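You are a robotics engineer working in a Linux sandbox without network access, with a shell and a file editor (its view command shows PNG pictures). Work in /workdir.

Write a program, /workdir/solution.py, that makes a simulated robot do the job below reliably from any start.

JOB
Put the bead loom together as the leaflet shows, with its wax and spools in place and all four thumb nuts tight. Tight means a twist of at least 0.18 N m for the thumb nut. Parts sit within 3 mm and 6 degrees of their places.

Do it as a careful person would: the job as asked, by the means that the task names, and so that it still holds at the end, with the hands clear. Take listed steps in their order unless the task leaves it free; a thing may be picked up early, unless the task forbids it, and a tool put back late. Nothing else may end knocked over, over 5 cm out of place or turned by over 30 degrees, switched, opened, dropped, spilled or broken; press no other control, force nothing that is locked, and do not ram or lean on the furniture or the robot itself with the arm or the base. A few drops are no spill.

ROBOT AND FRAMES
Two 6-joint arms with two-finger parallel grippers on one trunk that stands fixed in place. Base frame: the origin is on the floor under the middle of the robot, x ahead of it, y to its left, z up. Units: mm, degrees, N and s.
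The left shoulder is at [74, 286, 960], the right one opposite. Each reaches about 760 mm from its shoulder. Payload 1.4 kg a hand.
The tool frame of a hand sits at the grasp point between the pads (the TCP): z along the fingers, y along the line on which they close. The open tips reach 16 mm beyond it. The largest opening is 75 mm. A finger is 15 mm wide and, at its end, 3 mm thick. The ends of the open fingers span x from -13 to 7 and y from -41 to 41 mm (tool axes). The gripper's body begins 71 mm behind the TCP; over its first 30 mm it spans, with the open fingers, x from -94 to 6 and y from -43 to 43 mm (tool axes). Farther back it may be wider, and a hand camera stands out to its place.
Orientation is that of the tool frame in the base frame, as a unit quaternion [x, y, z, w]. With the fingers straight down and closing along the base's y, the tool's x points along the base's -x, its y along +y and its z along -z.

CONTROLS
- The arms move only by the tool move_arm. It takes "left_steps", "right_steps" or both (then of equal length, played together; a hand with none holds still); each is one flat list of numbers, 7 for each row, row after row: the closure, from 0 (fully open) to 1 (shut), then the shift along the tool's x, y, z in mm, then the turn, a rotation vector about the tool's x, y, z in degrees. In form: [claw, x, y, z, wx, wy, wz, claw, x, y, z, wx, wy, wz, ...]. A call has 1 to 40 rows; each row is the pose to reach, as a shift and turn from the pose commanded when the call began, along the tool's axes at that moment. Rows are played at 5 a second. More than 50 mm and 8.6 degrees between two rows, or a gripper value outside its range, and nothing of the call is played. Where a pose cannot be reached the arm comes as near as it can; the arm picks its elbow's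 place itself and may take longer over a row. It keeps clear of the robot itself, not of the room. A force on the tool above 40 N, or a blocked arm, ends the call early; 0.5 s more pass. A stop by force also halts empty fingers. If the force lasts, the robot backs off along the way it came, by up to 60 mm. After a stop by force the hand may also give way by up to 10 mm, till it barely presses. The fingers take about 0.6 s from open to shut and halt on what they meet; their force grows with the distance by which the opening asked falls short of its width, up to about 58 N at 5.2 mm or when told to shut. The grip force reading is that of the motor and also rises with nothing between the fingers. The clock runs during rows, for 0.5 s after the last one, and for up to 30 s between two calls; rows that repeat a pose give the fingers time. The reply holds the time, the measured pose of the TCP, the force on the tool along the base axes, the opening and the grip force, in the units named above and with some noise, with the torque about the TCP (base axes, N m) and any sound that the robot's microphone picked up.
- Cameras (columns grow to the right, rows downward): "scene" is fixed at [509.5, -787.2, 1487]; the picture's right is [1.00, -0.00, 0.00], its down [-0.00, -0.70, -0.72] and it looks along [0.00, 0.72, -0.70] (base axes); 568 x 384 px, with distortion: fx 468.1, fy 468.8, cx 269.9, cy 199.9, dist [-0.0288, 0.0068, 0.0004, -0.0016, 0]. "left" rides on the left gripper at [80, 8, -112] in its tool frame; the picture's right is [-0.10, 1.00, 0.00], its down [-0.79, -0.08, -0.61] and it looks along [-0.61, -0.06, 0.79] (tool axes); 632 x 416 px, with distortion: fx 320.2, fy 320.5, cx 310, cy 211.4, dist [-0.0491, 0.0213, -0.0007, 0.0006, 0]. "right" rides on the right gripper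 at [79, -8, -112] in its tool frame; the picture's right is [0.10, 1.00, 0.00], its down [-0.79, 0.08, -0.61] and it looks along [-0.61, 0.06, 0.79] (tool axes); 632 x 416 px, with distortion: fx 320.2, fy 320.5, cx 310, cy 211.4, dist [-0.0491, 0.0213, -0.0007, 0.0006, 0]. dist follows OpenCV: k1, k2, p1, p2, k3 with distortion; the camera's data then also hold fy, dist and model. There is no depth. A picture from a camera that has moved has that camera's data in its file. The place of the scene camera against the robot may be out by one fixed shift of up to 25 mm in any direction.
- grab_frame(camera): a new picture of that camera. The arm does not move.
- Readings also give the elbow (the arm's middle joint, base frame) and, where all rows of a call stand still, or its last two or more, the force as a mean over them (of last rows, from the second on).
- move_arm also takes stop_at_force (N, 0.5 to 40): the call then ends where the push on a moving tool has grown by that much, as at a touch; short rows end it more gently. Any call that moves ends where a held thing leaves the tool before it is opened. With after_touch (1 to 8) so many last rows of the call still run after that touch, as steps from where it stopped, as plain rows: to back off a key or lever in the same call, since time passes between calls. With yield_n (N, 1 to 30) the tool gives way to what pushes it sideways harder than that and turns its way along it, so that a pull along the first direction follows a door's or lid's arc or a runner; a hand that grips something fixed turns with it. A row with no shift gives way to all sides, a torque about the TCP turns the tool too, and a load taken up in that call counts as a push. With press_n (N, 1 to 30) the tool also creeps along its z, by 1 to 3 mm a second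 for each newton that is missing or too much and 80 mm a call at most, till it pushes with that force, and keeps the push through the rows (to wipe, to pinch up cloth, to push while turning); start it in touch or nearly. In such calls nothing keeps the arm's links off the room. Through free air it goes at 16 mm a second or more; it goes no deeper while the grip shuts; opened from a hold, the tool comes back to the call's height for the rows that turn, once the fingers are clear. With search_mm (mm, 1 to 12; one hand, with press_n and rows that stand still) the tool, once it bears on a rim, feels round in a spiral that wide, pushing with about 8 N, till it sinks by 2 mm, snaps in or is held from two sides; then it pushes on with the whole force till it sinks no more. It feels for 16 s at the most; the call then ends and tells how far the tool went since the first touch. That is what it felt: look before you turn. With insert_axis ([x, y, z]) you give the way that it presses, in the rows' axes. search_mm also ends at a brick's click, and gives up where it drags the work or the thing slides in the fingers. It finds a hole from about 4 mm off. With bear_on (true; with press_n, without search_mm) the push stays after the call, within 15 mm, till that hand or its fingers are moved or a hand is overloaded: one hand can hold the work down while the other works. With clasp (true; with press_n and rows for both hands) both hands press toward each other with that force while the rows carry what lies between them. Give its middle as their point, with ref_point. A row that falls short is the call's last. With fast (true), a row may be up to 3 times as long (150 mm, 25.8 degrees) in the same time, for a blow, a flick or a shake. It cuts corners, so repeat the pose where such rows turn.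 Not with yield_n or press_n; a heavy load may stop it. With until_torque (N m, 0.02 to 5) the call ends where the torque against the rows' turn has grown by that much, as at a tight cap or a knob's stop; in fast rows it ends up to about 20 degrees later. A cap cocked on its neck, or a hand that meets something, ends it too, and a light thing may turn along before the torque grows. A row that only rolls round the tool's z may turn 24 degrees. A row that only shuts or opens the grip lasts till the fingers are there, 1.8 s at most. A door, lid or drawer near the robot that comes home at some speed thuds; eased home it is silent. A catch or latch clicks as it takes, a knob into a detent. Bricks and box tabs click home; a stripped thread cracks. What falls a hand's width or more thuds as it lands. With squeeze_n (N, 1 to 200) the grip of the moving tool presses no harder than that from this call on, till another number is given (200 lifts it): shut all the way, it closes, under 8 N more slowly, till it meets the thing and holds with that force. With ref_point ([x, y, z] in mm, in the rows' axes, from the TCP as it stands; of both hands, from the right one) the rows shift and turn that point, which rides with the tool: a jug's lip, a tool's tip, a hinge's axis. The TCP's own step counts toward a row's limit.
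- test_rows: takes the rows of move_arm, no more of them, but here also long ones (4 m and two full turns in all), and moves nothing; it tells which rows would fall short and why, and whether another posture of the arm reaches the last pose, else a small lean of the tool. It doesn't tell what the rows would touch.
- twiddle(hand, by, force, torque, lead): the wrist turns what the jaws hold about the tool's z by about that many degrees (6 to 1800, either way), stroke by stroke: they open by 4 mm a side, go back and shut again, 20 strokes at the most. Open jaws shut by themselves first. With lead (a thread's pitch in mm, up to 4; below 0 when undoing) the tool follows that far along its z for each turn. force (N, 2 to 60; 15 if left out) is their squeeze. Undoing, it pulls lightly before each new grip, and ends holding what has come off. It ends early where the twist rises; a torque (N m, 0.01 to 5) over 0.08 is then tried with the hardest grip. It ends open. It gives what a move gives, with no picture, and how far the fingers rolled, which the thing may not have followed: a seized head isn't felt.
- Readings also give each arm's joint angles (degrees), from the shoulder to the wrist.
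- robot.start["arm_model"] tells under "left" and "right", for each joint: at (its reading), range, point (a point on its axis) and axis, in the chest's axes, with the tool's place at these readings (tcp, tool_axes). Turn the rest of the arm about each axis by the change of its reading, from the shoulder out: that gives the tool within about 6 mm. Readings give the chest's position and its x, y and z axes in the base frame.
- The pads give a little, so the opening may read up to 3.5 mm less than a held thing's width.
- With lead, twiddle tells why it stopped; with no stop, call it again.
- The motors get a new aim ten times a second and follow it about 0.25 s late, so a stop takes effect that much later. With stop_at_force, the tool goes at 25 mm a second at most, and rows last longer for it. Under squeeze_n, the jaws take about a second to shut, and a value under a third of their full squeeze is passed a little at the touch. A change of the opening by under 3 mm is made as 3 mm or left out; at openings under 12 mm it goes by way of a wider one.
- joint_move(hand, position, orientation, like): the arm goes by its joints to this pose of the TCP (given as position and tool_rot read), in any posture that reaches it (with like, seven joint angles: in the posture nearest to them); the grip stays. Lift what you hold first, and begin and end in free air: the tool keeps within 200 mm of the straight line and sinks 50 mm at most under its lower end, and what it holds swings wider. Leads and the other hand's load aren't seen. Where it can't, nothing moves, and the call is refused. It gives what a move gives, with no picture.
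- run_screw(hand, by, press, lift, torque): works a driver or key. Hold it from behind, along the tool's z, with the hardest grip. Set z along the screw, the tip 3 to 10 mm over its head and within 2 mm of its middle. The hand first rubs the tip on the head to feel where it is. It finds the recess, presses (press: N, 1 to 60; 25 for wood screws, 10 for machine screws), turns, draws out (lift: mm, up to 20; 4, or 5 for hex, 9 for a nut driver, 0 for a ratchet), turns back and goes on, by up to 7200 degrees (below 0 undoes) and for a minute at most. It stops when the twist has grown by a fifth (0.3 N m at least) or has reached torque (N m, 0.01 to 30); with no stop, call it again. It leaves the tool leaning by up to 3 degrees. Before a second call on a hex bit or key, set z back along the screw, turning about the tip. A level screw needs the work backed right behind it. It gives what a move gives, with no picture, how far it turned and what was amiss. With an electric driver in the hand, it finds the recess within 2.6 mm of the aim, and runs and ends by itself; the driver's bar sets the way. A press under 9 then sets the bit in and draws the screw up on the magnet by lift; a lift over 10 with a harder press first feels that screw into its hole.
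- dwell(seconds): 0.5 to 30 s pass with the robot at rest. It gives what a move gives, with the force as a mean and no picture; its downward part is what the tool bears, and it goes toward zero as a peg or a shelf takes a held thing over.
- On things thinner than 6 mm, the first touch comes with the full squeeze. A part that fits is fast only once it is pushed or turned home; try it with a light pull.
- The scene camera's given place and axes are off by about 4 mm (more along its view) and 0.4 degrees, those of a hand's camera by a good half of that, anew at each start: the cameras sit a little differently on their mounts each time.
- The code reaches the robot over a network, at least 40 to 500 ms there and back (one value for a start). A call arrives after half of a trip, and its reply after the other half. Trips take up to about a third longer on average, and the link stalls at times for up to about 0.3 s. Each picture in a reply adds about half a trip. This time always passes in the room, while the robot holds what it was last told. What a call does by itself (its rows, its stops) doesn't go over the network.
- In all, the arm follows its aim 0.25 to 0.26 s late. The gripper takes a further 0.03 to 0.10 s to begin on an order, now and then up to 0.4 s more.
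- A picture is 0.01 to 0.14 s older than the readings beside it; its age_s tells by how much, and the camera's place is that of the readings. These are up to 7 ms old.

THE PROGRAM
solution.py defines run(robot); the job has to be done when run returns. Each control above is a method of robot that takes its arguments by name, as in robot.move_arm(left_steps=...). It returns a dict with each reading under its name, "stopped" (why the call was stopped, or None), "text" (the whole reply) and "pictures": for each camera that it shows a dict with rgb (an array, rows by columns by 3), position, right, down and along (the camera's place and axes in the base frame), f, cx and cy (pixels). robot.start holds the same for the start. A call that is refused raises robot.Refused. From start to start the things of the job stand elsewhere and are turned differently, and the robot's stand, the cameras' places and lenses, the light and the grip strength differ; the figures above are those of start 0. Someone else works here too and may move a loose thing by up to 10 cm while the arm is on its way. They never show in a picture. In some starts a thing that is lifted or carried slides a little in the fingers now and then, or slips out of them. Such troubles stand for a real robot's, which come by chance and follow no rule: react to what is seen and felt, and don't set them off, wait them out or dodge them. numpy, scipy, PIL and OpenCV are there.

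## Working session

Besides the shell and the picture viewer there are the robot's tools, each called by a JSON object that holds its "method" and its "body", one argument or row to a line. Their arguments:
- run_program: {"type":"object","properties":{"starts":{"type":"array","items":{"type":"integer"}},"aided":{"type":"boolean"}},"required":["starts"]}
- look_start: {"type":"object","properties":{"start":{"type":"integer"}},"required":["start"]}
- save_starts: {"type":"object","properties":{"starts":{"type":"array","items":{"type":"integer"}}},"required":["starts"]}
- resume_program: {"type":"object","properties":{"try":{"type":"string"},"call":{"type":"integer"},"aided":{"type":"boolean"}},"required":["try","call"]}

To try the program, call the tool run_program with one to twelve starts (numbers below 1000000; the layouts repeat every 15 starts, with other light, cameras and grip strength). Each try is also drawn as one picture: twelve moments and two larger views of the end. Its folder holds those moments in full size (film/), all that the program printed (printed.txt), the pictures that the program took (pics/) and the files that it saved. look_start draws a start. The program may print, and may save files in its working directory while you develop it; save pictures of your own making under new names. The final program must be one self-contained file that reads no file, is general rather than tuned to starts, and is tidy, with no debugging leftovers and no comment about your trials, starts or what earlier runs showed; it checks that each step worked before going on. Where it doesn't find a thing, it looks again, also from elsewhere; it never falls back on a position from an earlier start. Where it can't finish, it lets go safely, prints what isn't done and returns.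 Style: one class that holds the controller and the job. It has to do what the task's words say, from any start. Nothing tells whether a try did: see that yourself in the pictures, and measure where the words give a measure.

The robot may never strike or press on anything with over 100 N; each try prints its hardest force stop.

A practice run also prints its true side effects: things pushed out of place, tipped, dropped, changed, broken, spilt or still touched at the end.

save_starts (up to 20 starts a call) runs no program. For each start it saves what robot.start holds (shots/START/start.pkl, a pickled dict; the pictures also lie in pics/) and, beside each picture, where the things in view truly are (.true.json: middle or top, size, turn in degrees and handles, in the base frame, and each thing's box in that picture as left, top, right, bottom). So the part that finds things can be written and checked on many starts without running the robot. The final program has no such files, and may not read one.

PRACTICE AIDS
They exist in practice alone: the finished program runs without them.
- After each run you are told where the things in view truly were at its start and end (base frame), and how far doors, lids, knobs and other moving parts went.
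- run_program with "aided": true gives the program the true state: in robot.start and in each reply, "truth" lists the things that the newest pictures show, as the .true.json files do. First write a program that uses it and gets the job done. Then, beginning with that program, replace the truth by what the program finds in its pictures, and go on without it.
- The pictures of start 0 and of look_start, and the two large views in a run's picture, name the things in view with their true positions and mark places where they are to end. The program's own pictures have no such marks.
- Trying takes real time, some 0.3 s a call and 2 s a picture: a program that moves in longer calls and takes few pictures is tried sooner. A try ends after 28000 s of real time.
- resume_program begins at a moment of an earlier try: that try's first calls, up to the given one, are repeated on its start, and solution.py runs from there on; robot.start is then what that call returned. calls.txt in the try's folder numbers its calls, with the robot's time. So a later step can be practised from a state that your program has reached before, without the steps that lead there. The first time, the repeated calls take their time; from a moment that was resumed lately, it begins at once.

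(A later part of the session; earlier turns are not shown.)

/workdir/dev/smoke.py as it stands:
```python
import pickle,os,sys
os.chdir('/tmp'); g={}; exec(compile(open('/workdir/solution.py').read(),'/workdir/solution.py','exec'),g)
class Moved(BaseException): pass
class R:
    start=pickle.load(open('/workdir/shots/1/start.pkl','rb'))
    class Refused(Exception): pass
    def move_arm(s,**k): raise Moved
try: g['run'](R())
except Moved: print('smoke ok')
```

```bash
cd /workdir; cat src/60_motion.py | tail -n +331
```

```text
        if np.abs(slid).max() > 5 and np.isinf(effort(world, move.hand, height_maps(world), tool, points, 20)):
            raise Setback(f"the {move.part.kind} has slid too far in the fingers")

    def bring(self, move):
        """Carries the part over its place and lowers it; where it stands on a rim, tries again a little aside."""
        kind, tool = move.part.kind, move.place @ move.put
        entry, closing = ENTRY[kind] if move.parent else 0.0, unit(tool[:3, 1] * [1, 1, 0])
        lead = DEPTH_BIAS[kind] - SKID * tool[:3, 2] @ np.cross(closing, Z)
        for along, across in (0.7 * WANDER[:6] if kind == "nut" else WANDER) + [lead, 0]:
            aim = changed(move, place=shift(along * np.cross(closing, Z) + across * closing) @ move.place)
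            if self.hover(aim, entry):
                if self.lower(aim, entry) or move.parent is None:
                    return
                height = entry + 20 - self.departure(aim)[1]
                self.slide(move.hand, self.above(move.hand, where(self.world, move.hand), height), 6.0)
        raise Setback(f"the {move.part.kind} doesn't go into its place")

    def hover(self, move, entry):
        """Brings the part to rest just over its way in; tells whether the bed stood where it was believed to."""
        world, hand = self.world, move.hand
        self.check_hold(move)
        high = self.above(hand, self.tool_for(move), entry + 28)
        if apart(high, where(world, hand)) > 15:
            self.travel(hand, high)
        loosen(world, world.bed, on_table(1.0, 0.3))
        self.watch_load(move)
        if not self.confirm_bed() or apart(self.tool_for(move), high) > 25:
            return False
        for _ in range(3):
            self.check_hold(move)
            self.settle(hand, self.above(hand, self.tool_for(move), entry + 12))
            self.watch_load(move)
            if self.departure(move)[0] < 2.5:
                break
        return True

    def lower(self, move, entry):
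        """Lets the part down under a light push, steering and shaking it in; tells whether it came home."""
        world, trim, lowest, stalls = self.world, np.zeros(3), np.inf, 0
        while True:
            miss = (where(world, move.part) - where(world, move.parent) @ move.place)[:3, 3]
            height, aside, entered = miss[2], miss * [1, 1, 0], miss[2] < entry - 3
            lowest, stalls = (height, 0) if height < lowest - 1.5 else (lowest, stalls + 1)
            off_stud = move.parent and move.part.kind == "nut" and entered and np.linalg.norm(aside) > 3
            if not off_stud and (height < 1.2 or (stalls > 1 and height < np.clip(entry / 2, 3, 4))):
                return True
            if off_stud or stalls > (7 if entered else 2):
                return False
            if not entered or (stalls and np.linalg.norm(aside) > 1.5):
                trim = np.clip(trim - 0.7 * aside, -6, 6)
            level = max(height - (15 if entered else 7.5 + stalls / 2), -4.5 - stalls)
            self.slide(move.hand, shift(trim) @ self.tool_for(move, level), 3.5, 0.8 + stalls / 8 if stalls else 0.0)
            if stalls % 2:
                loosen(world, world.bed, on_table(0.5, 0.2))
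                self.watch_load(move)

    def release(self, move):
        """Lets go, backs off and checks that the part sits where it should."""
        world, hand, part = self.world, move.hand, move.part
        self.grip(hand, move.width + 9)
        hand_over(world, part, move.parent)
        loosen(world, part, [1, 1, 1, 2, 2, 1])
        loosen(world, world.bed, on_table(1.0, 0.5))
        if part.model.fall:
            let_fall(world, part)
        elif move.parent is None:
            stand_on_table(world, part)
        tool = where(world, hand)
        self.slide(hand, self.above(hand, tool, max(part.model.body[3], 14.0) + 25, way_out(tool)), 12.0)
        self.look(hand)
        if move.parent is not None:
            self.check_seat(move)
        elif part.known and part.fit and not part.seen:
            let_fall(world, part)

    def check_seat(self, move):
        """Makes sure that the part sits where it should; if the last picture leaves a doubt, looks from elsewhere."""
        world, part = self.world, move.part
        for roll, support in ((None, 0.42), (0, 0.36), (60, 0.3), (-60, 0.3)):
            if roll is not None:
                loosen(world, part, [1.5, 1.5, 1.5, 3, 3, 2])
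                with suppress(Setback):
                    self.look_at(move.hand, where(world, part)[:3, 3], roll, [])
            if part.seen and part.fit.support > support and sits(world, part, move.place):
                return fit_in(world, part, move.place)
        let_fall(world, part)
        raise Setback(f"the {part.kind} doesn't sit in its place")

    def set_aside(self, hand):
        """Puts what the hand holds on a free spot of the table."""
        move = plan_set_down(self.world, hand, self.held(hand))
        if not np.isfinite(move.cost):
            raise Setback(f"there is no free spot for the {self.held(hand).kind}")
        self.bring(move)
        self.release(move)

    def pass_on(self, giver):
        """Holds a fallen part out in the air, and takes it by its top with the other hand."""
        def solids():
            return [carry(where(world, giver), hull) for hull in hand_hulls(world.opening[giver])]

        world, part, taker = self.world, self.held(giver), other_hand(giver)
        move = plan_pass(world, giver, part)
        if not np.isfinite(move.cost):
            raise Setback(f"the {part.kind} can't be passed on")
        self.travel(giver, move.place @ seen_from(world, part, giver))
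        self.watch_load(changed(move, hand=giver))
        self.travel(taker, where(world, part) @ move.take @ shift(-RUN_UP * Z), move.opening,
                    solids() + [carry(where(world, part), part.model.corners)])
        for back in (65, 32, 0):
            self.look(taker)
            if not part.seen:
                raise Setback(f"the {part.kind} can't be seen in the other hand")
            goal = where(world, part) @ move.take @ shift(-back * Z)
            (self.settle if back else self.reach)(taker, goal)
        part.model = SHAPES[part.kind]
        self.seize(move, goal)
        self.grip(giver, min(world.opening[giver] + 24, FULL_OPENING))
        self.slide(giver, where(world, giver) @ shift(-RUN_UP / 2 * Z))
        self.slide(taker, goal @ shift(-RUN_UP * Z))
        self.watch_load(move)
        self.park(taker, solids())
        self.park(giver)

    def carry_out(self, move):
        """Drags or carries a part as planned; one that has fallen is set down the right way up, or nearer to that."""
        part = move.part
        if not np.isfinite(move.cost):
            lose(self.world, part)
            raise Setback(f"a {part.kind} can't be reached")
        if move.grip is None:
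            return self.drag(move)
        self.take(move)
        if not part.model.fall:
            self.bring(move)
            return self.release(move)
        if not SHAPES[part.kind].round:
            self.pass_on(move.hand)
        self.set_aside(part.parent)

    def recover(self):
        """After a setback: raises the hands and empties them."""
        world = self.world
        for hand in HANDS:
            load = self.held(hand)
            if load and not self.grips(hand, load):
                let_fall(world, load)
            if not self.held(hand) and self.openings[hand] == 0:
                self.grip(hand, min(world.opening[hand] + 12, FULL_OPENING))
            tool = where(world, hand)
            if tool[2, 3] < TABLE + 150:
                self.settle(hand, self.above(hand, tool, TABLE + 160 - tool[2, 3]))
            if self.held(hand):
                self.set_aside(hand)

    # ---------------------------------------------------------------------------------- thumb nuts

    def stroke(self, hand, nut, tools, squeeze, last):
        """Grips a nut, turns it along the tool poses and swings the open fingers back.

        A running stroke ends where the twist rises; a last stroke goes on while the fingers slip.
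        Tells whether the nut resisted.
        """
        world = self.world
        loosen(world, world.bed, on_table(0.7, 0.4))
        loosen(world, nut, [0, 0, 0.3, 0, 0, 0])
        self.look(hand)
        tools = shift(-1.5 * Z) @ where(world, nut) @ (tools[:int(LAST_STROKE / STROKE_STEP) + 1] if last else tools)
        self.reach(hand, tools[0], 2.8)
        self.grip(hand, 0.0, squeeze_n=squeeze)
        if nut.misses and not self.grips(hand, nut):
            let_fall(world, nut)
            raise Setback("a nut isn't on its stud")
        rows, resisted = reading_for(world, hand, shift(-Z) @ tools[:0:-2 if last else -4][::-1]), False
        if self.grips(hand, nut) and not last:
            resisted = not self.play(hand, rows, until_torque=SEATED_TORQUE, fast=True)
        elif self.grips(hand, nut) and self.play(hand, rows):
            torque = self.reply[hand + "_wrist_torque"][2]
            resisted, nut.torque = torque > TIGHT_TORQUE, max(nut.torque, torque)
        done = np.argmax(np.einsum("nij,ij->n", tools[:, :3, :3], where(world, hand)[:3, :3]))
        resisted = resisted and self.grips(hand, nut)
        nut.turned += done * STROKE_STEP * self.grips(hand, nut)
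        nut.base[2, 3] = seats("nut")[0][2, 3] - min(nut.turned / 360 * NUT_PITCH, NUT_TRAVEL)
        back = reading_for(world, hand, shift(6 * Z) @ tools[:done + 1:6][::-1])
        self.sweep(hand, [self.aims[hand], *back], NUT_OPENING, fast=True)
        return resisted

    def tighten(self, nut):
        """Runs a nut down its stud and draws it tight; both the count of its turns and the twist have to show that."""
        world, full = self.world, 360 * NUT_TRAVEL / NUT_PITCH
        seat = standing(*nut.base[:2, 3], 0, seats("nut")[0][2, 3] - NUT_TRAVEL)
        plan = strokes_for(world, height_maps(world, [nut]), where(world, world.bed) @ seat)
        hand, span, resisted, stops = plan.hand, (len(plan.tools) - 1) * STROKE_STEP, 0, 0
        if span < 36:
            raise Setback("a nut can't be reached for turning")
        self.make_way_for(hand)
        self.travel(hand, self.above(hand, where(world, nut) @ plan.tools[0], 30), NUT_OPENING)
        self.look(hand)
        if not self.confirm_bed():
            raise Setback("the bed stands elsewhere")
        self.settle(hand, self.above(hand, where(world, nut) @ plan.tools[0], 14))
        for number in range(10 + int(1.2 * max(full - nut.turned, 0) / span)):
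            overdue = nut.turned > full + 200
            last = resisted > 0 or (overdue and number % 2 == 1)
            squeeze = 200.0 if overdue else NUT_SQUEEZE
            resisted = resisted + 1 if self.stroke(hand, nut, plan.tools, squeeze, last) else 0
            stops += resisted and nut.turned > full + 20
            if last and (stops > 3 or resisted > 3 or (stops and resisted)):
                print(f"Thumb nut tight: {nut.turned / 360:.1f} turns, {nut.torque:.2f} N m at the wrist.")
                fit_in(world, nut, seat)
                return self.slide(hand, self.above(hand, where(world, hand), 30))
        if not nut.seen:
            let_fall(world, nut)
        raise Setback("a nut doesn't come tight")

    # ------------------------------------------------------------------------------------ the job

    def advance(self, kind):
        """Does the next thing for this step of the leaflet; tells whether there was any."""
        world = self.world
        parts = [part for part in world.parts if part.kind == kind]
        slack = [part for part in parts if part.parent is world.bed]
        sought = [part for part in parts if part.dropped and not part.known] or parts
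        fallen = [part for part in parts if part.known and part.model.fall]
        if not world.bed.known:
            self.search("bed", lambda: world.bed.known)
        elif slack:
            self.tighten(slack[0])
        elif sought and not any(part.known for part in sought):
            self.search(kind, lambda: any(part.known for part in sought))
        elif fallen:
            self.carry_out(plan_pick(world, fallen[0]))
        elif parts:
            self.carry_out((kind == "side" and plan_clearing(world)) or plan_move(world, kind))
        else:
            return False
        return True

    def persist(self, action, patience):
        """Repeats an action till it has nothing more to do, or has gone wrong too often."""
        setbacks, troubled = 0, False
        for _ in range(6 * patience):
            try:
                if troubled:
                    self.recover()
                troubled = False
                if not action():
                    return
            except (Setback, self.robot.Refused) as setback:
                setbacks, troubled = setbacks + 1, True
                print(f"Setback: {setback}.")
                self.world.mishaps.append(self.errand)
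                if setbacks > patience:
                    raise
        raise Deadlock("a step doesn't come to an end")

    def undone(self):
        """What is still missing from the loom."""
        world = self.world
        missing = [f"{len(free_seats(world, kind))} x {kind} not in place" for kind in STEPS if free_seats(world, kind)]
        slack = sum(part.kind == "nut" for part in world.parts)
        return missing + [f"{slack} x nut not tight"] * (slack > 0)

    def build(self):
        for camera in ("scene", *HANDS):
            self.look(camera, ON_TABLE, self.robot.start["pictures"][camera])
        try:
            self.persist(self.survey, 3)
            for kind in STEPS:
                self.persist(lambda: self.advance(kind), 4 + 2 * COUNTS[kind])
        except (Setback, Deadlock, self.robot.Refused) as setback:
            print(f"Giving up: {setback}.")
        for action in (self.recover, lambda: self.park("left"), lambda: self.park("right")):
            try:
                action()
            except (Setback, self.robot.Refused) as setback:
                print(f"While withdrawing: {setback}.")
        print("Not done: " + "; ".join(self.undone()) + "." if self.undone() else "The loom is assembled.")


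def run(robot):
    LoomBuilder(robot).build()
```

```bash
cd /workdir; ls runs/061_start150 | head -60; cat runs/061_start150/printed.txt | cut -c1-200 | tail -30; grep -n -i "nut" runs/061_start150/trace.txt | cut -c1-220 | head -40
```

```text
calls.txt
ck_107.pkl
ck_133.pkl
ck_16.pkl
ck_168.pkl
ck_199.pkl
ck_220.pkl
ck_241.pkl
ck_263.pkl
ck_274.pkl
ck_298.pkl
ck_318.pkl
ck_36.pkl
ck_399.pkl
ck_424.pkl
ck_503.pkl
ck_528.pkl
ck_59.pkl
ck_608.pkl
ck_621.pkl
ck_622.pkl
ck_624.pkl
ck_625.pkl
ck_627.pkl
ck_628.pkl
ck_630.pkl
ck_632.pkl
ck_634.pkl
ck_635.pkl
ck_637.pkl
ck_639.pkl
ck_641.pkl
ck_642.pkl
ck_644.pkl
ck_645.pkl
ck_647.pkl
ck_648.pkl
ck_650.pkl
ck_653.pkl
ck_655.pkl
ck_656.pkl
ck_658.pkl
ck_659.pkl
ck_661.pkl
ck_84.pkl
film
film.png
log.pkl
log.pkl.1
pics
printed.txt
solution.py
trace.txt
Setback: the comb has slid too far in the fingers.
Setback: a nut can't be reached.
Setback: a nut can't be reached.
Setback: a nut can't be reached.
Setback: a nut can't be reached.
Setback: a nut can't be reached.
Setback: a nut can't be reached.
Setback: a nut can't be reached.
Setback: a nut can't be reached.
Setback: a nut can't be reached.
Setback: a nut can't be reached.
Setback: a nut can't be reached.
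Setback: a nut can't be reached.
Setback: a nut can't be reached.
Giving up: a nut can't be reached.
Not done: 1 x nut not in place; 1 x nut not tight.
real time 2120 cpu 266
1:[16 35s] SURVEY [('bed', 452, -32), ('leaflet', 622, 176), ('rest', 238, 162), ('side', 514, 104), ('side', 546, 191), ('comb', 744, -362), ('comb', 681, -86), ('roller', 249, 133), ('roller', 227, 190), ('spool', 633,
17:[42 84s]   reached in 2 com76 com77 spo70 spo65 nut59 err [-1.2  0.1 -0.8] elbow 72
33:[65 133s]   reached in 2 bed67 sid78 com76 com77 spo67 nut58 err [-0.2 -1.3 -1.4] elbow 70
47:[84 168s]   released bed61 sid71 sid59 com72 nut49 ([476.0, -67.0, 778.0], 15.0, 0) bed [([443.0, -31.0, 784.0], -47.0, 0)]
50:[90 183s]   reached in 2 sid71 com71 nut56 err [-0.6 -0.4 -1.4] elbow 56
62:[107 224s]   released bed59 sid60 sid55 com77 com72 nut57 nut61 ([544.0, -243.0, 749.0], -56.0, 0) bed [([443.0, -31.0, 784.0], -47.0, 0)]
65:[113 242s]   reached in 1 bed63 sid81 sid78 nut67 err [0.2 0.2 1.3] elbow 75
81:[133 275s]   released bed74 com77 nut74 ([407.0, -65.0, 781.0], 133.0, 0) bed [([443.0, -31.0, 784.0], -47.0, 0)]
108:[168 335s]   released bed73 com79 com76 nut76 nut76 ([479.0, 3.0, 781.0], -47.0, 0) bed [([443.0, -31.0, 784.0], -47.0, 0)]
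130:[199 391s]   released bed70 res81 com82 rol63 nut68 nut74 ([362.0, 54.0, 789.0], -47.0, 12) bed [([443.0, -31.0, 784.0], -47.0, 0)]
133:[205 422s]   reached in 2 bed51 res80 rol56 nut71 err [ 0.5 -1.1  0.5] elbow 127
155:[241 484s]   released bed59 com80 com79 nut72 ([523.0, -118.0, 789.0], -47.0, 27) bed [([443.0, -31.0, 784.0], -47.0, 0)]
158:[248 503s]   reached in 2 bed54 com79 com65 nut70 err [1.3 0.6 1.8] elbow 73
192:[298 599s]   released bed59 nut51 ([496.0, -90.0, 813.0], -47.0, 0) bed [([443.0, -31.0, 784.0], -47.0, 0)]
193:[298 599s] CHECKPOINT nut
194:[298 599s] TAKE nut right cost 1.0 lean 0 grip [-3.  0. 22.] askew  at [ 314. -121.  740.] -> seat [-80. -50.] true ([310.0, -118.0, 748.0], 111.0, 0)
195:[304 612s]   reached in 2 bed59 nut66 nut58 err [-0.1  0.8  0.2] elbow 122
204:[318 636s]   seat nut True 0.58/136 [-0.3  0.8 -0.5] a0.8
205:[318 636s]   released bed58 nut61 nut58 ([352.0, -6.0, 830.0], -44.0, 0) bed [([443.0, -31.0, 784.0], -47.0, 0)]
206:[318 636s] CHECKPOINT nut
208:[324 650s]   reached in 1 bed57 res73 nut68 nut58 err [1.  0.9 1.9] elbow 94
210:[331 663s]   reached in 1 bed58 res73 nut68 nut60 err [-0.   1.7  1.3] elbow 94
212:[338 676s]   reached in 1 bed59 res73 nut67 nut64 err [-0.6  1.1  1.2] elbow 93
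214:[345 689s]   reached in 1 bed58 res74 nut68 nut65 err [-0.5  2.1  1. ] elbow 93
216:[352 702s]   reached in 1 bed58 res73 nut65 nut61 err [-0.6  0.6  1.5] elbow 94
218:[360 717s]   reached in 2 bed59 res74 nut67 nut61 err [1.6 0.6 1.8] elbow 94
220:[367 730s]   reached in 1 bed58 res73 nut67 nut61 err [-0.1  1.7  0.9] elbow 94
222:[374 743s]   reached in 1 bed59 res74 nut68 nut60 err [-0.5  1.9  1.6] elbow 93
224:[381 756s]   reached in 1 bed58 res73 nut66 nut59 err [0.4 1.2 2. ] elbow 93
226:[389 771s]   reached in 2 bed58 res73 nut67 nut61 err [-0.7 -1.5 -2.2] elbow 94
229:[394 778s]   reached in 1 bed59 res75 nut70 nut61 err [-0.2 -1.2 -0. ] elbow 94
231:Thumb nut tight: 6.2 turns, 0.54 N m at the wrist.
233:[399 785s] CHECKPOINT nut
234:[399 785s] TAKE nut right cost 1.1 lean 0 grip [-3.  0. 22.] askew  at [ 452. -237.  740.] -> seat [ 80. -50.] true ([448.0, -235.0, 748.0], 70.0, 0)
236:[407 806s]   reached in 2 bed44 nut61 err [-0.2 -0.1 -0.3] elbow 98
247:[424 834s]   seat nut True 0.66/136 [-1.1 -0.1 -0.7] a1.3
248:[424 834s]   released bed51 nut66 ([460.0, -123.0, 830.0], -98.0, 0) bed [([443.0, -30.0, 784.0], -47.0, 0)]
249:[424 834s] CHECKPOINT nut
251:[430 844s]   reached in 2 bed48 nut72 nut62 err [ 0.6  0.8 -0.4] elbow 85
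253:[437 856s]   reached in 1 bed47 nut71 nut65 err [ 0.7 -0.6  1.5] elbow 85
```

```bash
cd /workdir; cat dev/trace.py | head -220; cat dev/y1.py; cat dev/build.sh
```

```text
import functools, os
SHOW=dict(take=0,bring=0,release=0,lower=1,tighten=0,recover=0,set_aside=0,search=None,survey=0,glance=None)
def _sup(b): return ' '.join(f'{p.kind[:3]}{p.fit.support*100:.0f}{"" if p.seen else "!"}' for p in b.world.parts if p.fit and p.known)
def _truth(b,part):
    P=where(b.world,part)[:3,3]; T=b.robot.things(part.kind)
    return min(T,key=lambda t:np.linalg.norm(np.array(t[0][:2])-P[:2])) if T else None
def _n(b): return len(b.robot.log)-1+getattr(b,'n0',0)
def _rel(b,m):
    if m.place is None or not hasattr(m,"parent"): return ""
    T=inverse(where(b.world,m.parent)@m.place)@where(b.world,m.part); k=m.part.kind
    return f'{T[:3,3].round(1)} a{b.departure(m)[2]:.1f}'
_last={}
def TRACE(*a):
    if a[0]=='load': _last['load']=a[1:]
    elif a[0]=='align' and a[2]>max(a[1]+.08,.42): print('        align %.2f -> %.2f'%a[1:3],a[3].round(1),a[4])
_find=find_dropped
def find_dropped(world,view,kind):
    t=time.time(); f=_find(world,view,kind)
    print('      find',kind,'%.0fs'%(time.time()-t),f and (f.model.fall,'SEAT'*bool(f.parent),f.middle.round().tolist(),'tilt %.0f'%tilt(camera_pose(world,view.camera)@f.fit.pose),'d %.0f s %.2f q %.2f'%(np.linalg.norm(f.fit.pose[:3,3]),f.fit.support,f.quality),bool(f.sure)))
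    return f
class Traced(LoomBuilder):
    skip_turning=False; stop_after=None
    def say(s,*a): print(f'[{_n(s)} {s.robot.clock:.0f}s]',*a,flush=True)
    def checkpoint(s,name):
        pickle.dump({k:v for k,v in vars(s).items() if k not in('robot','reply')}|{'n0':_n(s)},open(f'ck_{_n(s)}.pkl','wb')); s.say('CHECKPOINT',name)
    patience=None
    def persist(s,action,patience): return super().persist(action,patience if s.patience is None else s.patience)
    def search(s,kind,found):
        if found(): return
        s.say('SEARCH',kind,s.robot.things(kind))
        try: super().search(kind,found)
        finally: s.say('  searched',[(p.model.fall,where(s.world,p)[:3,3].round().tolist(),round(float(heading(where(s.world,p)))),p.fit and round(p.fit.support,2)) for p in s.world.parts if p.kind==kind and p.known],s.robot.things(kind))
    def set_aside(s,hand):
        s.say('SET ASIDE',hand); super().set_aside(hand)
    def pass_on(s,giver):
        s.passing=s.held(giver); m=plan_pass(s.world,giver,s.passing); s.say('PASS ON cost %.1f'%m.cost,m.place[:3,3].round(),(m.place@m.take)[:3,2].round(1),'grip',m.grip[:3,3].round(),'lean %.0f'%tilt(m.grip))
        try: super().pass_on(giver)
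        finally: s.say('  passed',_truth(s,s.passing)); s.passing=None
    def survey(s):
        if hasattr(s,'n0'): return
        super().survey(); s.say('SURVEY',[(p.kind,*where(s.world,p)[:2,3].round().astype(int).tolist()) for p in s.world.parts if p.known],'unknown',[p.kind for p in s.world.parts if not p.known])
    def advance(s,kind):
        if s.stop_after and STEPS.index(kind)>STEPS.index(s.stop_after): return False
        if free_seats(s.world,kind) or kind=='nut': s.checkpoint(kind)
        return super().advance(kind)
    def look(s,camera,kinds=(),picture=None):
        if picture is not None and hasattr(s,'n0'): return
        v=super().look(camera,kinds,picture)
        if not hasattr(s.robot,'beliefs'): s.robot.beliefs={}
        s.robot.beliefs[len(s.robot.log)-1]=(camera,camera_pose(s.world,camera),[((p.kind,p.model.fall) if p.model.fall else p.kind,where(s.world,p),p.seen,p.fit.support if p.fit else None) for p in s.world.parts if p.known])
        p=getattr(s,'passing',None)
        if p: s.say('    pass look',camera,p.seen,p.fit and (round(p.fit.support,2),p.fit.count),untwist(where(s.world,p)@getattr(p.model,'lie',np.eye(4))).round(1),_truth(s,p))
        return v
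    def take(s,m):
        y=m.take[:3,1]
        s.say(f'TAKE {m.part.kind}{m.part.model.fall or ""} {m.hand} cost {m.cost:.1f} lean {tilt(m.grip):.0f} grip {m.grip[:3,3].round()} askew {"" if m.part.model.round else np.degrees(np.arcsin(y[[0,2]])).round()} at {where(s.world,m.part)[:3,3].round()} -> {"seat" if m.parent else "SPOT"} {"" if m.place is None else m.place[:2,3].round()} true',_truth(s,m.part))
        super().take(m); s.say('  taken, width',s.world.opening[m.hand],_truth(s,m.part))
    def drag(s,m):
        s.say(f'DRAG {m.hand} cost {m.cost:.1f} lean {tilt(m.take):.0f} at {where(s.world,m.part)[:3,3].round()} -> {m.place[:2,3].round()} joints',joints_for(s.world.arms[m.hand],where(s.world,m.part)@m.take)[0].round(),'true',_truth(s,m.part))
        super().drag(m); s.say('  dragged to',where(s.world,m.part)[:3,3].round(),heading(where(s.world,m.part)).round(),_truth(s,m.part))
    def reach(s,hand,goal,*a):
        n=_n(s); super().reach(hand,goal,*a)
        s.say('  reached in',_n(s)-n,_sup(s),'err',(where(s.world,hand)[:3,3]-goal[:3,3]).round(1),'elbow %.0f'%joints_for(s.world.arms[hand],s.world.read[hand])[0][2])
    def watch_load(s,m):
        super().watch_load(m); p=m.part
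        s.say('    load',f'{p.fit.support:.2f}/{p.fit.count}' if p.fit else None,'' if p.seen else 'UNSEEN','in hand',untwist(m.grip@p.base@twist(s.world.mean[p.slot])).round(1) if hasattr(m,'grip') else '','rel',_rel(s,m),'bed',f'{s.world.bed.fit.support:.2f}' if s.world.bed.fit else None,_truth(s,p))
    def settle(s,hand,goal):
        n=_n(s); super().settle(hand,goal)
        if _n(s)-n>1: s.say('      settled in',_n(s)-n,'F',s.reply[hand+'_contact_force'])
    def slide(s,hand,goal,step=12.0,shake=0.0):
        super().slide(hand,goal,step,shake)
        m=getattr(s,'lowering',None)
        if m: s.say('      down shake',shake,_rel(s,m),'F',s.reply[hand+'_contact_force'],_truth(s,m.part))
    def lower(s,m,e):
        s.lowering=m
        try: r=super().lower(m,e)
        finally: s.lowering=None
        if not r: s.say('  LOWER FAILED')
        return r
    def release(s,m):
        try: super().release(m)
        finally: s.say('  released',_sup(s),_truth(s,m.part),'bed',s.robot.things('bed'))
    def check_seat(s,m):
        p=m.part; s.say('  seat',p.kind,p.seen,p.fit and '%.2f/%d'%(p.fit.support,p.fit.count),_rel(s,m)); n=_n(s)
        try: super().check_seat(m)
        finally:
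            if _n(s)>n: s.say('  NOTE looked again',p.kind,_n(s)-n,p.fit and '%.2f'%p.fit.support)
    def tighten(s,nut):
        s.say('TIGHTEN',_truth(s,nut)); s.turning=nut; y0=_truth(s,nut)
        try:
            super().tighten(nut)
            if s.skipped:
                w=s.world; nut.base=nut.base@shift(5*Z); w.bed.model=SHAPES['bed']
                for p in w.fitted: w.bed.model=joined(w.bed.model,p.model,p.base)
        finally:
            s.turning=0; s.look('scene'); y1=_truth(s,nut)
            s.say('  tightened',nut.turned,y1,'PAST SEAT',wrap(y0[1]-y1[1]) if y0 else None,'bed',s.robot.things('bed'))
    def stroke(s,hand,nut,tools,squeeze,last):
        nut.strokes=getattr(nut,'strokes',0)+1
        s.skipped=s.skip_turning and (len(tools)>52 or hasattr(s,"drops"))
        if s.skipped and nut.strokes>1: nut.turned=2300; return True
        return super().stroke(hand,nut,tools,squeeze,last)
    def play(s,hand,aims,openings=None,**o):
        r=super().play(hand,aims,openings,**o)
        if getattr(s,'turning',0) and s.openings[hand]==0 and 'squeeze_n' not in o: s.say(f'    stroke {hand} rows {len(aims)} {"run" if o else "LAST"} free {r} T',s.reply[hand+'_wrist_torque'],'F',s.reply[hand+'_contact_force'],'w',s.world.opening[hand],'z %.1f'%where(s.world,s.turning)[2,3],s.turning.turned,_truth(s,s.turning),s.robot.things('bed'))
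        return r
def start_traced(robot,checkpoint=None,**flags):
    if checkpoint:
        b=Traced.__new__(Traced); vars(b).update(pickle.load(open(checkpoint,'rb'))); b.robot=robot; b.reply=robot.start; print('RESUMED',b.n0)
        w=b.world; robot.start=dict(robot.start,pictures=dict.fromkeys(['scene',*HANDS],1))
        if not hasattr(w,'first_read'): w.first_read=dict(w.read); w.bare=np.pad(w.bare,((0,20),(20,20)))
        if not hasattr(w,'mishaps'): w.mishaps=[]
        if not hasattr(w,'fitted'):
            w.fitted=[]
            for p in w.parts: p.turned=0.0
        if not hasattr(b,'errand'): b.errand=(None,None)
        for p in w.parts+w.fitted:
            f=getattr(p.model,'fall',0); p.model=[m for m in FALLEN[p.kind] if m.fall==f][0] if f else SHAPES[p.kind]
            vars(p).setdefault('torque',0.0)
            if not hasattr(p,'dropped'): p.dropped=bool(p.misses and not p.known)
        w.parts+=w.fitted; w.fitted=[]
        for p in list(w.parts):
            if p.parent is w.bed: fit_in(w,p,p.base)
    else: b=Traced(robot)
    vars(b).update(flags); return b
import pickle,glob,sys,re,numpy as np,os,time,copy
g={}; exec(compile(''.join(open(f).read() for f in sorted(glob.glob('/workdir/src/*.py'))),'src','exec'),g); globals().update(g)
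np.set_printoptions(linewidth=200,suppress=True,precision=1)
def base_world(r):
    f=min(glob.glob(r+'/ck_*.pkl'),key=lambda f:int(re.findall(r'\d+',f)[-1])); w=pickle.load(open(f,'rb'))['world']
    for p in w.parts: p.model=SHAPES[p.kind]; p.torque=0.0
    return w
def outline(kind,at):
    m=SHAPES[kind]
    if kind=='leaflet': pts=skin([-210,0,0],[210,190,1],4)
    elif m.round: pts=ring(np.zeros(3),Z,m.body[0],24)[0]
    else: pts=skin([*m.corners.min(0)[:2],0],[*m.corners.max(0)[:2],1],4)
    return np.unique(carry(at,pts)[:,:2].round(1),axis=0)
def gap(a,b): return KDTree(a).query(b)[0].min()
RUNS={}
for r in sorted(glob.glob('/workdir/runs/05[356]_*')): RUNS.setdefault(int(r.split('start')[1])%15,[]).append(r)
if __name__=='__main__':
    for L in range(15):
        w=base_world(RUNS[L][0]); ps=[p for p in w.parts if p.known and p.kind!='roller']; o=[outline(p.kind,where(w,p)) for p in ps]
        LF=where(w,w.leaflet)
        print(L,'leaf',LF[:2,3].round(),heading(LF).round(),' '.join('%s %.0f/%.0f'%(p.kind[:2],min(np.linalg.norm((where(w,p)[:3,3]-w.arms[h].base)[:2]) for h in HANDS),min(gap(a,b) for b in o if b is not a)) for p,a in zip(ps,o) if p.kind!='leaflet'))
    print(w.arms['left'].base,w.arms['right'].base,PLATFORM)
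#!/bin/bash
# build.sh probe.py : sources + spy + probe -> solution.py
cd /workdir; cat src/*.py dev/wrap.py "$@" > solution.py; python3 -m py_compile solution.py && python3 dev/smoke.py | tail -4
```

```bash
cd /workdir; head -1 runs/061_start150/trace.txt; grep -n "SEARCH\|searched\|TAKE\|DRAG\|dragged" runs/061_start150/trace.txt | cut -c1-260 | head -30; cat dev/wrap.py
```

```text
[16 35s] SURVEY [('bed', 452, -32), ('leaflet', 622, 176), ('rest', 238, 162), ('side', 514, 104), ('side', 546, 191), ('comb', 744, -362), ('comb', 681, -86), ('roller', 249, 133), ('roller', 227, 190), ('spool', 633, -193), ('spool', 616, -285), ('wax', 561, -339), ('nut', 772, -180), ('nut', 308, -46), ('nut', 321, -122), ('nut', 458, -235)] unknown []
3:[16 35s] TAKE wax right cost 1.2 lean 14 grip [-5.  0. 26.] askew  at [ 561. -339.  740.] -> seat [0. 0.] true ([547.0, -338.0, 750.0], -149.0, 0)
16:[36 71s] TAKE spool right cost 1.8 lean 26 grip [-6.  0. 36.] askew  at [ 615. -286.  740.] -> seat [-49.   0.] true ([603.0, -286.0, 760.0], -105.0, 0)
32:[59 120s] TAKE spool right cost 2.0 lean 32 grip [-7.  0. 36.] askew  at [ 630. -195.  740.] -> seat [49.  0.] true ([621.0, -196.0, 760.0], -11.0, 0)
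49:[84 168s] TAKE comb right cost 14.2 lean 44 grip [-24.   0.  18.] askew [-42.   0.] at [676. -89. 740.] -> SPOT [360. 278.] true ([671.0, -89.0, 749.0], -132.0, 0)
64:[107 224s] TAKE side left cost 1.4 lean 14 grip [-27.   0.  39.] askew [0. 0.] at [510. 104. 740.] -> seat [  0. -50.] true ([507.0, 104.0, 763.0], 126.0, 0)
83:[133 275s] TAKE side left cost 1.5 lean 20 grip [-28.   0.  39.] askew [0. 0.] at [543. 190. 740.] -> seat [ 0. 50.] true ([540.0, 189.0, 763.0], -46.0, 0)
110:[168 335s] TAKE roller left cost 2.0 lean 10 grip [-2.  0.  8.] askew [0. 0.] at [224. 191. 763.] -> seat [-118.    0.] true ([222.0, 193.0, 763.0], -70.0, 8)
132:[199 391s] TAKE roller left cost 7.3 lean 10 grip [-2.  0.  8.] askew [0. 0.] at [245. 135. 763.] -> SPOT [364. 354.] true ([243.0, 137.0, 763.0], -70.0, 9)
143:[220 444s] TAKE roller left cost 2.5 lean 14 grip [-5.  0.  8.] askew [0. 0.] at [364. 354. 753.] -> seat [118.   0.] true ([362.0, 356.0, 753.0], -11.0, 9)
157:[241 484s] TAKE comb right cost 1.4 lean 14 grip [-6.  0. 20.] askew [0. 0.] at [ 549. -244.  740.] -> seat [-80.   0.] true ([544.0, -243.0, 749.0], -56.0, 0)
171:[263 528s] DRAG right cost 8.5 lean 52 at [ 735. -365.  740.] -> [ 620. -368.] joints [ -3.  80.  46.   2.  87. -93.] true ([729.0, -364.0, 749.0], -179.0, 0)
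173:[272 554s] SEARCH comb [([622.0, -365.0, 749.0], -179.0, 0), ([388.0, 27.0, 813.0], -47.0, 0)]
174:[274 558s]   searched [(0, [629.0, -366.0, 740.0], -88, np.float64(0.72))] [([622.0, -365.0, 749.0], -179.0, 0), ([388.0, 27.0, 813.0], -47.0, 0)]
175:[274 558s]   dragged to [ 629. -366.  740.] -88.0 ([622.0, -365.0, 749.0], -179.0, 0)
177:[274 558s] TAKE comb right cost 6.2 lean 38 grip [-9.  0. 19.] askew [-30.   0.] at [ 629. -366.  740.] -> seat [80.  0.] true ([622.0, -365.0, 749.0], -179.0, 0)
194:[298 599s] TAKE nut right cost 1.0 lean 0 grip [-3.  0. 22.] askew  at [ 314. -121.  740.] -> seat [-80. -50.] true ([310.0, -118.0, 748.0], 111.0, 0)
234:[399 785s] TAKE nut right cost 1.1 lean 0 grip [-3.  0. 22.] askew  at [ 452. -237.  740.] -> seat [ 80. -50.] true ([448.0, -235.0, 748.0], 70.0, 0)
277:[503 975s] TAKE nut left cost 1.2 lean 0 grip [-3.  0. 22.] askew  at [302. -44. 740.] -> seat [-80.  50.] true ([299.0, -42.0, 748.0], -47.0, 0)
318:[608 1168s] DRAG right cost 17.0 lean 58 at [ 765. -185.  740.] -> [ 765. -300.] joints [ 13.  85.  40.  -3. 101.  97.] true ([760.0, -183.0, 748.0], -40.0, 0)
321:[619 1202s] SEARCH nut [([426.0, 62.0, 824.0], 110.0, 0), ([352.0, -5.0, 824.0], -72.0, 0), ([459.0, -124.0, 824.0], -134.0, 0), ([774.0, -261.0, 748.0], -7.0, 0)]
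322:[621 1205s]   searched [(0, [776.0, -264.0, 740.0], 0, np.float64(0.62))] [([426.0, 62.0, 824.0], 110.0, 0), ([352.0, -5.0, 824.0], -72.0, 0), ([459.0, -124.0, 824.0], -134.0, 0), ([774.0, -261.0, 748.0], -7.0, 0)]
323:[621 1205s]   dragged to [ 776. -264.  740.] 0.0 ([774.0, -261.0, 748.0], -7.0, 0)
327:[622 1215s] SEARCH nut [([426.0, 62.0, 824.0], 110.0, 0), ([352.0, -5.0, 824.0], -72.0, 0), ([459.0, -124.0, 824.0], -134.0, 0), ([774.0, -261.0, 748.0], -7.0, 0)]
328:[624 1216s]   searched [(0, [777.0, -262.0, 740.0], 0, np.float64(0.65))] [([426.0, 62.0, 824.0], 110.0, 0), ([352.0, -5.0, 824.0], -72.0, 0), ([459.0, -124.0, 824.0], -134.0, 0), ([774.0, -261.0, 748.0], -7.0, 0)]
332:[625 1225s] SEARCH nut [([426.0, 62.0, 824.0], 110.0, 0), ([352.0, -5.0, 824.0], -72.0, 0), ([459.0, -124.0, 824.0], -134.0, 0), ([774.0, -261.0, 748.0], -7.0, 0)]
333:[627 1227s]   searched [(0, [777.0, -263.0, 740.0], 0, np.float64(0.64))] [([426.0, 62.0, 824.0], 110.0, 0), ([352.0, -5.0, 824.0], -72.0, 0), ([459.0, -124.0, 824.0], -134.0, 0), ([774.0, -261.0, 748.0], -7.0, 0)]
337:[628 1236s] SEARCH nut [([426.0, 62.0, 824.0], 110.0, 0), ([352.0, -5.0, 824.0], -72.0, 0), ([459.0, -124.0, 824.0], -134.0, 0), ([774.0, -261.0, 748.0], -7.0, 0)]
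338:[630 1238s]   searched [(0, [777.0, -263.0, 740.0], 0, np.float64(0.64))] [([426.0, 62.0, 824.0], 110.0, 0), ([352.0, -5.0, 824.0], -72.0, 0), ([459.0, -124.0, 824.0], -134.0, 0), ([774.0, -261.0, 748.0], -7.0, 0)]
343:[632 1250s] SEARCH nut [([426.0, 62.0, 824.0], 110.0, 0), ([352.0, -5.0, 824.0], -72.0, 0), ([459.0, -124.0, 824.0], -134.0, 0), ([774.0, -261.0, 748.0], -7.0, 0)]
344:[634 1251s]   searched [(0, [777.0, -262.0, 740.0], 0, np.float64(0.65))] [([426.0, 62.0, 824.0], 110.0, 0), ([352.0, -5.0, 824.0], -72.0, 0), ([459.0, -124.0, 824.0], -134.0, 0), ([774.0, -261.0, 748.0], -7.0, 0)]


import pickle, time, traceback
np.set_printoptions(linewidth=200, suppress=True, precision=2)
KIND={'loom bed':'bed','thread wax':'wax','warp spool':'spool','loom side':'side','warp roller':'roller','comb bar':'comb','thumb nut':'nut','roller rest':'rest','leaflet':'leaflet'}
class Spy:
    def __init__(s, robot):
        s.robot=robot; s.start=robot.start; s.Refused=robot.Refused; s.log=[('start',{},robot.start)]; s.truth=robot.start.get('truth'); s.clock=0
    def __getattr__(s, name):
        f=getattr(s.robot,name)
        def call(**k):
            r=f(**k); s.log.append((name,k,r)); s.truth=r.get('truth') or s.truth; s.clock=r.get('clock',s.clock)
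            n=note(r)
            if name!='grab_frame' and (n or r.get('stopped')): print(f'      [{len(s.log)-1}] {name}',r.get('stopped'),n)
            return r
        return call
    def things(s,kind): return [(t['centre'],t['yaw'],t['tilt']) for t in s.truth or [] if KIND.get(t['name'])==kind]
def note(r):
    return [l for l in r['text'].split('\n') if l.strip() and not l.startswith(('left_','right_','chest','clock')) and 'joints allow' not in l]
def run(robot):
    spy=Spy(robot); spy.beliefs={}; T0=time.time()
    import sys,re; out=sys.stdout; sys.stdout=open('trace.txt','w')
    try: main(spy)
    except Exception: traceback.print_exc(file=sys.stdout)
    finally:
        sys.stdout.close(); sys.stdout=out
        for l in open('trace.txt'):
            if re.search('Setback|Giving|FAILED|move_arm|While|Not done|assembled|Error|line |NOTE',l) and 'torque grew' not in l and 'stopped on its way' not in l: print(l.strip()[:150])
        for name,k,r in spy.log[1:]:
            for p in (r.get('pictures') or {}).values(): p['rgb']=cv2.imencode('.png',np.asarray(p['rgb']))[1]
        data=pickle.dumps((spy.log,vars(spy).get('beliefs')))
        for i in range(0,len(data),30000000): open('log.pkl'+('.%d'%(i//30000000) if i else ''),'wb').write(data[i:i+30000000])
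        print('real time %.0f cpu %.0f'%(time.time()-T0,time.process_time()))
```

View /workdir/runs/061_start150/film.png

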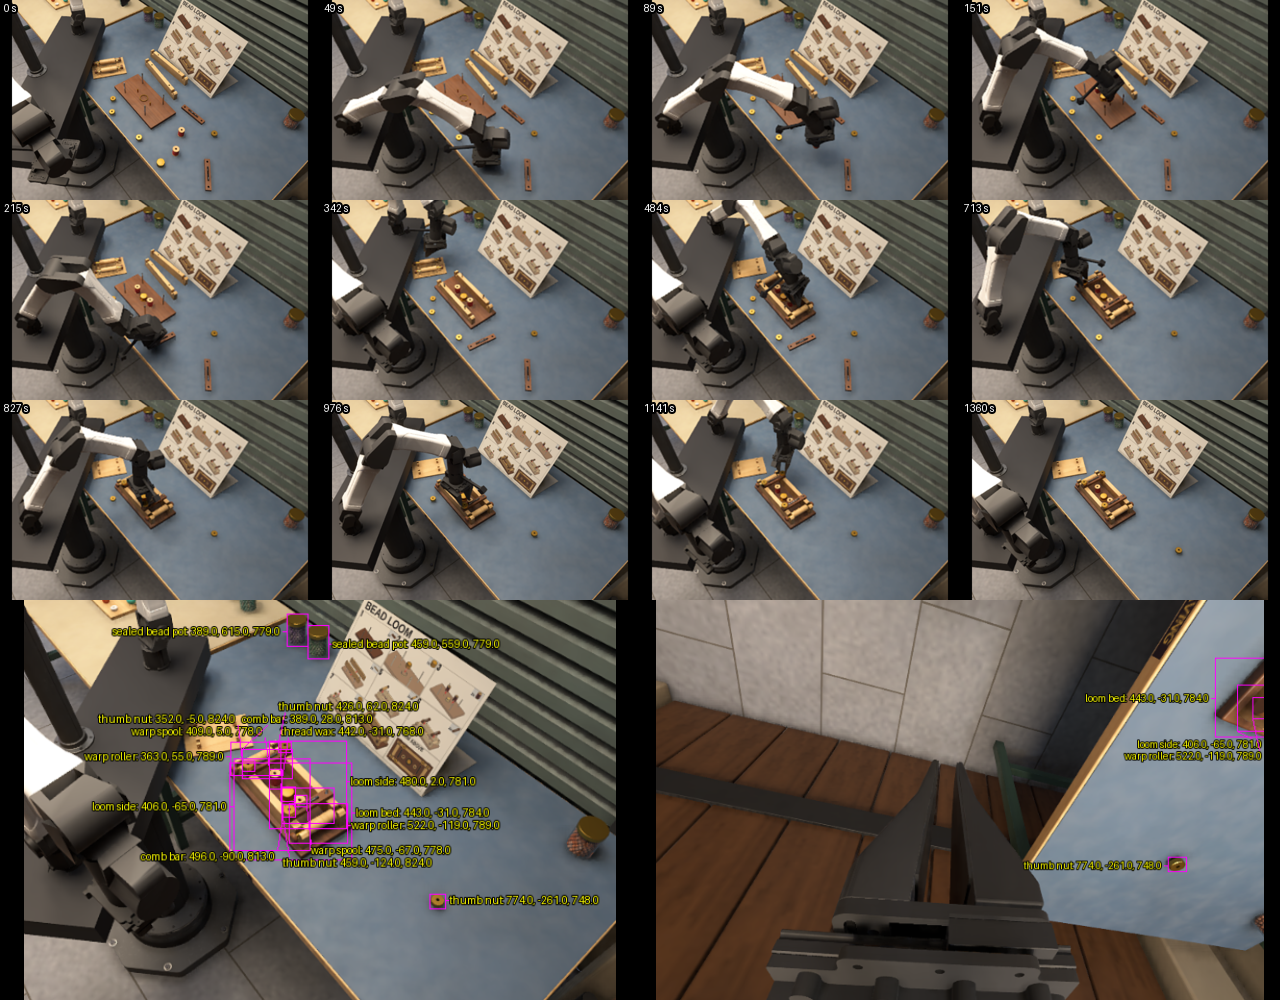

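```bash
cd /workdir; cat src/10_geometry.py
```

```text
"""Assembles the bead loom: wax, spools, sides, rollers, comb bars and thumb nuts, in the leaflet's order.

Every picture is matched against edge models of the parts. One Kalman filter takes from these
matches both the places of the parts and the errors of the arms' readings, so the hands can be
steered in the frame of the table. Units are mm, degrees, N and N m; poses are 4 x 4 matrices.
"""
from contextlib import suppress
from itertools import permutations, product
from types import SimpleNamespace as Record

import cv2
import numpy as np
from scipy.spatial import KDTree
from scipy.spatial.transform import Rotation

X, Y, Z = np.eye(3)
HANDS = ("left", "right")
TABLE = 740.0
FULL_OPENING, SHUT = 75.0, 8.0

# The loom, in the frame of its bed (origin in the middle of the underside).
BED_TOP, STUD_TOP, STUD_X, STUD_Y, PEG_X, PEG_TOP, RING_TOP = 18.0, 88.0, 80.0, 50.0, 49.0, 39.0, 24.0
SIDE_HEIGHT, NOTCH_X, NOTCH_FLOOR, AXLE_RADIUS = 46.0, 118.0, 26.0, 4.5
COMB_HEIGHT, NUT_HEIGHT, NUT_TRAVEL, NUT_PITCH = 12.0, 16.6, 6.0, 1.0
REST_AXLE_HEIGHT, REST_AXLE_X = 22.6, 30.0
LEAFLET_SLOPE = 60.0

# A finger in the tool frame, by level: z, x of its back edge, thickness. Its front edge is straight.
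FINGER = np.array([[16.0, -10.0, 3.0], [-4.0, -24.0, 7.5], [-20.0, -38.0, 13.5],
                   [-42.0, -62.0, 23.5], [-58.0, -94.0, 31.0], [-72.0, -94.0, 31.0]])
FINGER_FRONT = 6.5


def changed(record, **fields):
    """A copy of a record with some other fields."""
    return Record(**{**vars(record), **fields})


def other_hand(hand):
    return HANDS[1 - HANDS.index(hand)]


# ---------------------------------------------------------------------------------------- poses

def unit(v):
    return v / np.linalg.norm(v, axis=-1, keepdims=True)


def pose(rotation, position):
    rotation, position = np.asarray(rotation, float), np.asarray(position, float)
    out = np.zeros(np.broadcast_shapes(rotation.shape[:-2], position.shape[:-1]) + (4, 4))
    out[..., :3, :3], out[..., :3, 3], out[..., 3, 3] = rotation, position, 1.0
    return out


def shift(vector):
    return pose(np.eye(3), vector)


def turn(axis, degrees):
    vector = np.asarray(axis, float) * np.asarray(degrees, float)[..., None]
    return twist(np.concatenate([np.zeros_like(vector), vector], axis=-1))


def twist(values):
    """The pose for a shift and a rotation vector."""
    values = np.asarray(values, float)
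    rotation = Rotation.from_rotvec(values[..., 3:].reshape(-1, 3), degrees=True).as_matrix()
    return pose(rotation.reshape(values.shape[:-1] + (3, 3)), values[..., :3])


def untwist(poses):
    """The shift and the rotation vector of each pose."""
    vector = Rotation.from_matrix(poses[..., :3, :3].reshape(-1, 3, 3)).as_rotvec(degrees=True)
    return np.concatenate([poses[..., :3, 3], vector.reshape(poses.shape[:-2] + (3,))], axis=-1)


def inverse(poses):
    back = np.swapaxes(poses[..., :3, :3], -1, -2)
    return pose(back, -(back @ poses[..., :3, 3:])[..., 0])


def carry(poses, points):
    """The points (n x 3, or one) of a frame, in the frame that holds its pose."""
    points = np.asarray(points, float)
    if points.ndim == 1:
        return poses[..., :3, :3] @ points + poses[..., :3, 3]
    return points @ np.swapaxes(poses[..., :3, :3], -1, -2) + poses[..., None, :3, 3]


def standing(x, y, yaw, z=TABLE):
    return shift([x, y, z]) @ turn(Z, yaw)


def heading(poses):
    return np.degrees(np.arctan2(poses[..., 1, 0], poses[..., 0, 0]))


def tilt(poses):
    """The angle between a frame's z and the vertical, whichever way up it is."""
    return np.degrees(np.arccos(np.minimum(np.abs(poses[..., 2, 2]), 1.0)))


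def apart(first, second):
    """The level distance between poses."""
    return np.linalg.norm((first - second)[..., :2, 3], axis=-1)


def wrap(degrees):
    return (degrees + 180.0) % 360.0 - 180.0


def blend(start, goal, step):
    """Poses along the straight way from start to goal, the goal included, at most a step and 6 degrees apart."""
    way = untwist(inverse(start) @ goal)
    count = max(1, int(np.ceil(max(np.linalg.norm(way[:3]) / step, np.linalg.norm(way[3:]) / 6))))
    return start @ twist(np.arange(1, count + 1)[:, None] / count * way)


def pointing(yaw, lean=0.0, roll=0.0):
    """The tool with its fingers down and forward by lean, facing yaw, rolled about the fingers."""
    return turn(Z, yaw) @ turn(Y, 180.0 - np.asarray(lean, float)) @ turn(Z, roll)


# ----------------------------------------------------------------------------------------- arms

def bearing(arm, point):
    """The direction in which a point lies from an arm's column."""
    return np.degrees(np.arctan2(*(point - arm.base)[1::-1]))


def read_arm(start, hand):
    """The chain of an arm: a swivel, three parallel pitch joints, a wrist yaw and a roll."""
    model = start["arm_model"][hand]
    chest = pose(np.transpose(start["chest axes"]), start["chest position"])
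    live = [i for i, (low, high) in enumerate(model["range"]) if low < high]
    axes = Rotation.from_matrix(np.transpose(model["tool_axes"])).as_matrix()
    arm = Record(at=np.array(model["at"])[live], limits=np.array(model["range"])[live],
                 points=carry(chest, np.array(model["point"])[live]), tool=chest @ pose(axes, model["tcp"]),
                 axes=unit(np.array(model["axis"])[live] @ chest[:3, :3].T))
    arm.base = arm.points[0]
    wrist = arm.points[5] + arm.axes[5] * ((arm.points[4] - arm.points[5]) @ arm.axes[5])
    arm.wrist = carry(inverse(arm.tool), wrist)
    arm.outward = np.cross(arm.axes[1], Z)
    arm.plane = [complex((p - arm.base) @ arm.outward, (p - arm.base)[2]) for p in (*arm.points[1:4], wrist)]
    return arm


def forward(arm, joints):
    """The tool's pose, and each joint's point and axis, for joint angles (... x 6)."""
    chain, points, axes = shift(np.zeros(joints.shape[:-1] + (3,))), [], []
    for i, (point, axis) in enumerate(zip(arm.points, arm.axes)):
        points.append(carry(chain, point))
        axes.append(chain[..., :3, :3] @ axis)
        chain = chain @ shift(point) @ turn(axis, joints[..., i] - arm.at[i]) @ shift(-point)
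    return chain @ arm.tool, np.stack(points, axis=-2), np.stack(axes, axis=-2)


def joints_for(arm, tools):
    """The joint angles for tool poses, and how many degrees they keep from their nearest limit."""
    def angle(first, second, axis):
        return np.degrees(np.arctan2((np.cross(first, second) * axis).sum(-1), (first * second).sum(-1)))

    def wrist_angles(frames, outward):
        normal, along = np.cross(Z, outward), frames[..., :3, 2]
        hinge = unit(np.cross(normal, along))
        pitch = (hinge * outward).sum(-1) + 1j * hinge[..., 2]
        return hinge, pitch, angle(normal, along, hinge), angle(hinge, frames[..., :3, 0], along)

    shoulder, elbow, knuckle, wrist = arm.plane
    offset = carry(tools, arm.wrist) - arm.base
    outward = unit(offset * [1, 1, 0])
    hinge, pitch_0, yaw_0, roll_0 = wrist_angles(arm.tool, arm.outward)
    _, pitch, yaw, roll = wrist_angles(tools, outward)
    span = (offset * outward).sum(-1) + 1j * offset[..., 2] + (knuckle - wrist) * pitch / pitch_0 - shoulder
    upper, fore = abs(elbow - shoulder), abs(knuckle - elbow)
    cosine = (np.abs(span) ** 2 - upper ** 2 - fore ** 2) / (2 * upper * fore)
    bend = np.arccos(np.clip(cosine, -1, 1))
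    lift = -np.angle(span / (upper + fore * np.exp(-1j * bend)) / (elbow - shoulder), deg=True)
    fold = np.degrees(bend) + np.angle((knuckle - elbow) / (elbow - shoulder), deg=True)
    change = np.stack([angle(arm.outward, outward, arm.axes[0]), lift, fold,
                       -np.angle(pitch / pitch_0, deg=True) - lift - fold,
                       (yaw - yaw_0) * np.sign(hinge @ arm.axes[4]),
                       (roll - roll_0) * np.sign(arm.tool[:3, 2] @ arm.axes[5])], axis=-1)
    middle = arm.limits.mean(axis=1)
    joints = middle + wrap(arm.at + change - middle)
    slack = np.minimum(joints - arm.limits[:, 0], arm.limits[:, 1] - joints).min(axis=-1)
    stretch = np.where(cosine < 1, np.degrees(bend), -np.degrees(np.arccosh(np.maximum(cosine, 1))))
    return joints, np.minimum(slack, (stretch - 10.0) / 2)


# An arm's errors: joint offsets, sag under gravity, play, a shift and turn of all its poses about its base,
# a remainder that changes as it moves, and its camera's mount. These are their usual values and spreads.
OFFSET, SAG, PLAY, BASE, REMAINDER, MOUNT = (slice(6 * i, 6 * i + 6) for i in range(6))
ARM_ERRORS = np.r_[np.zeros(6), 0, .04, .02, .15, .12, .1, 0, .2, .2, .2, .2, .1, 0, 0, 0, 0, -1, 0, np.zeros(12)]
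ARM_SPREAD = np.r_[1, 1.4, 1.4, 3.3, 2, 2.6, 0, .07, .07, .13, .13, .13, 0, .13, .13, .13, .13, .13,
                   40, 40, 40, .8, .8, 1.1, 1, 1, 1, .22, .22, .22, 2, 2, 3, .25, .25, .25]
LARGEST_STRAIN = 8.0


def true_joints(arm, errors, joints):
    """The angles at which an arm's joints truly stand when they read as given."""
    tool, points, axes = forward(arm, joints)
    load = np.zeros(joints.shape)
    masses = (carry(tool, [-43.0, 0.0, -130.0]), 1.2, 6), (points[..., 3, :], 0.8, 3), (points[..., 2, :], 1.2, 2)
    for centre, mass, carried_by in masses:
        lever = (np.cross(centre[..., None, :] - points, -Z) * axes).sum(-1) / 100
        load[..., :carried_by] += mass * lever[..., :carried_by]
    bent = joints + errors[..., OFFSET] + errors[..., SAG] * load + errors[..., PLAY] * np.tanh(5 * load)
    tool, points, axes = forward(arm, bent)
    gap = untwist(shift(arm.base - tool[..., :3, 3]) @ twist(errors[..., BASE]) @ shift(tool[..., :3, 3] - arm.base))
    rates = np.concatenate([np.radians(np.cross(axes, tool[..., None, :3, 3] - points)), axes], axis=-1)
    strain = np.linalg.solve(rates @ np.swapaxes(rates, -1, -2) + 1e-7 * np.eye(6), rates @ gap[..., None])[..., 0]
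    return bent + strain / np.maximum(np.abs(strain).max(axis=-1, keepdims=True) / LARGEST_STRAIN, 1)


def true_tool(arm, errors, read):
    """Where the tool truly is when it reads as given."""
    joints, _ = joints_for(arm, read)
    change = forward(arm, true_joints(arm, errors, joints))[0] @ inverse(forward(arm, joints)[0])
    return change @ read @ twist(errors[..., REMAINDER])
```

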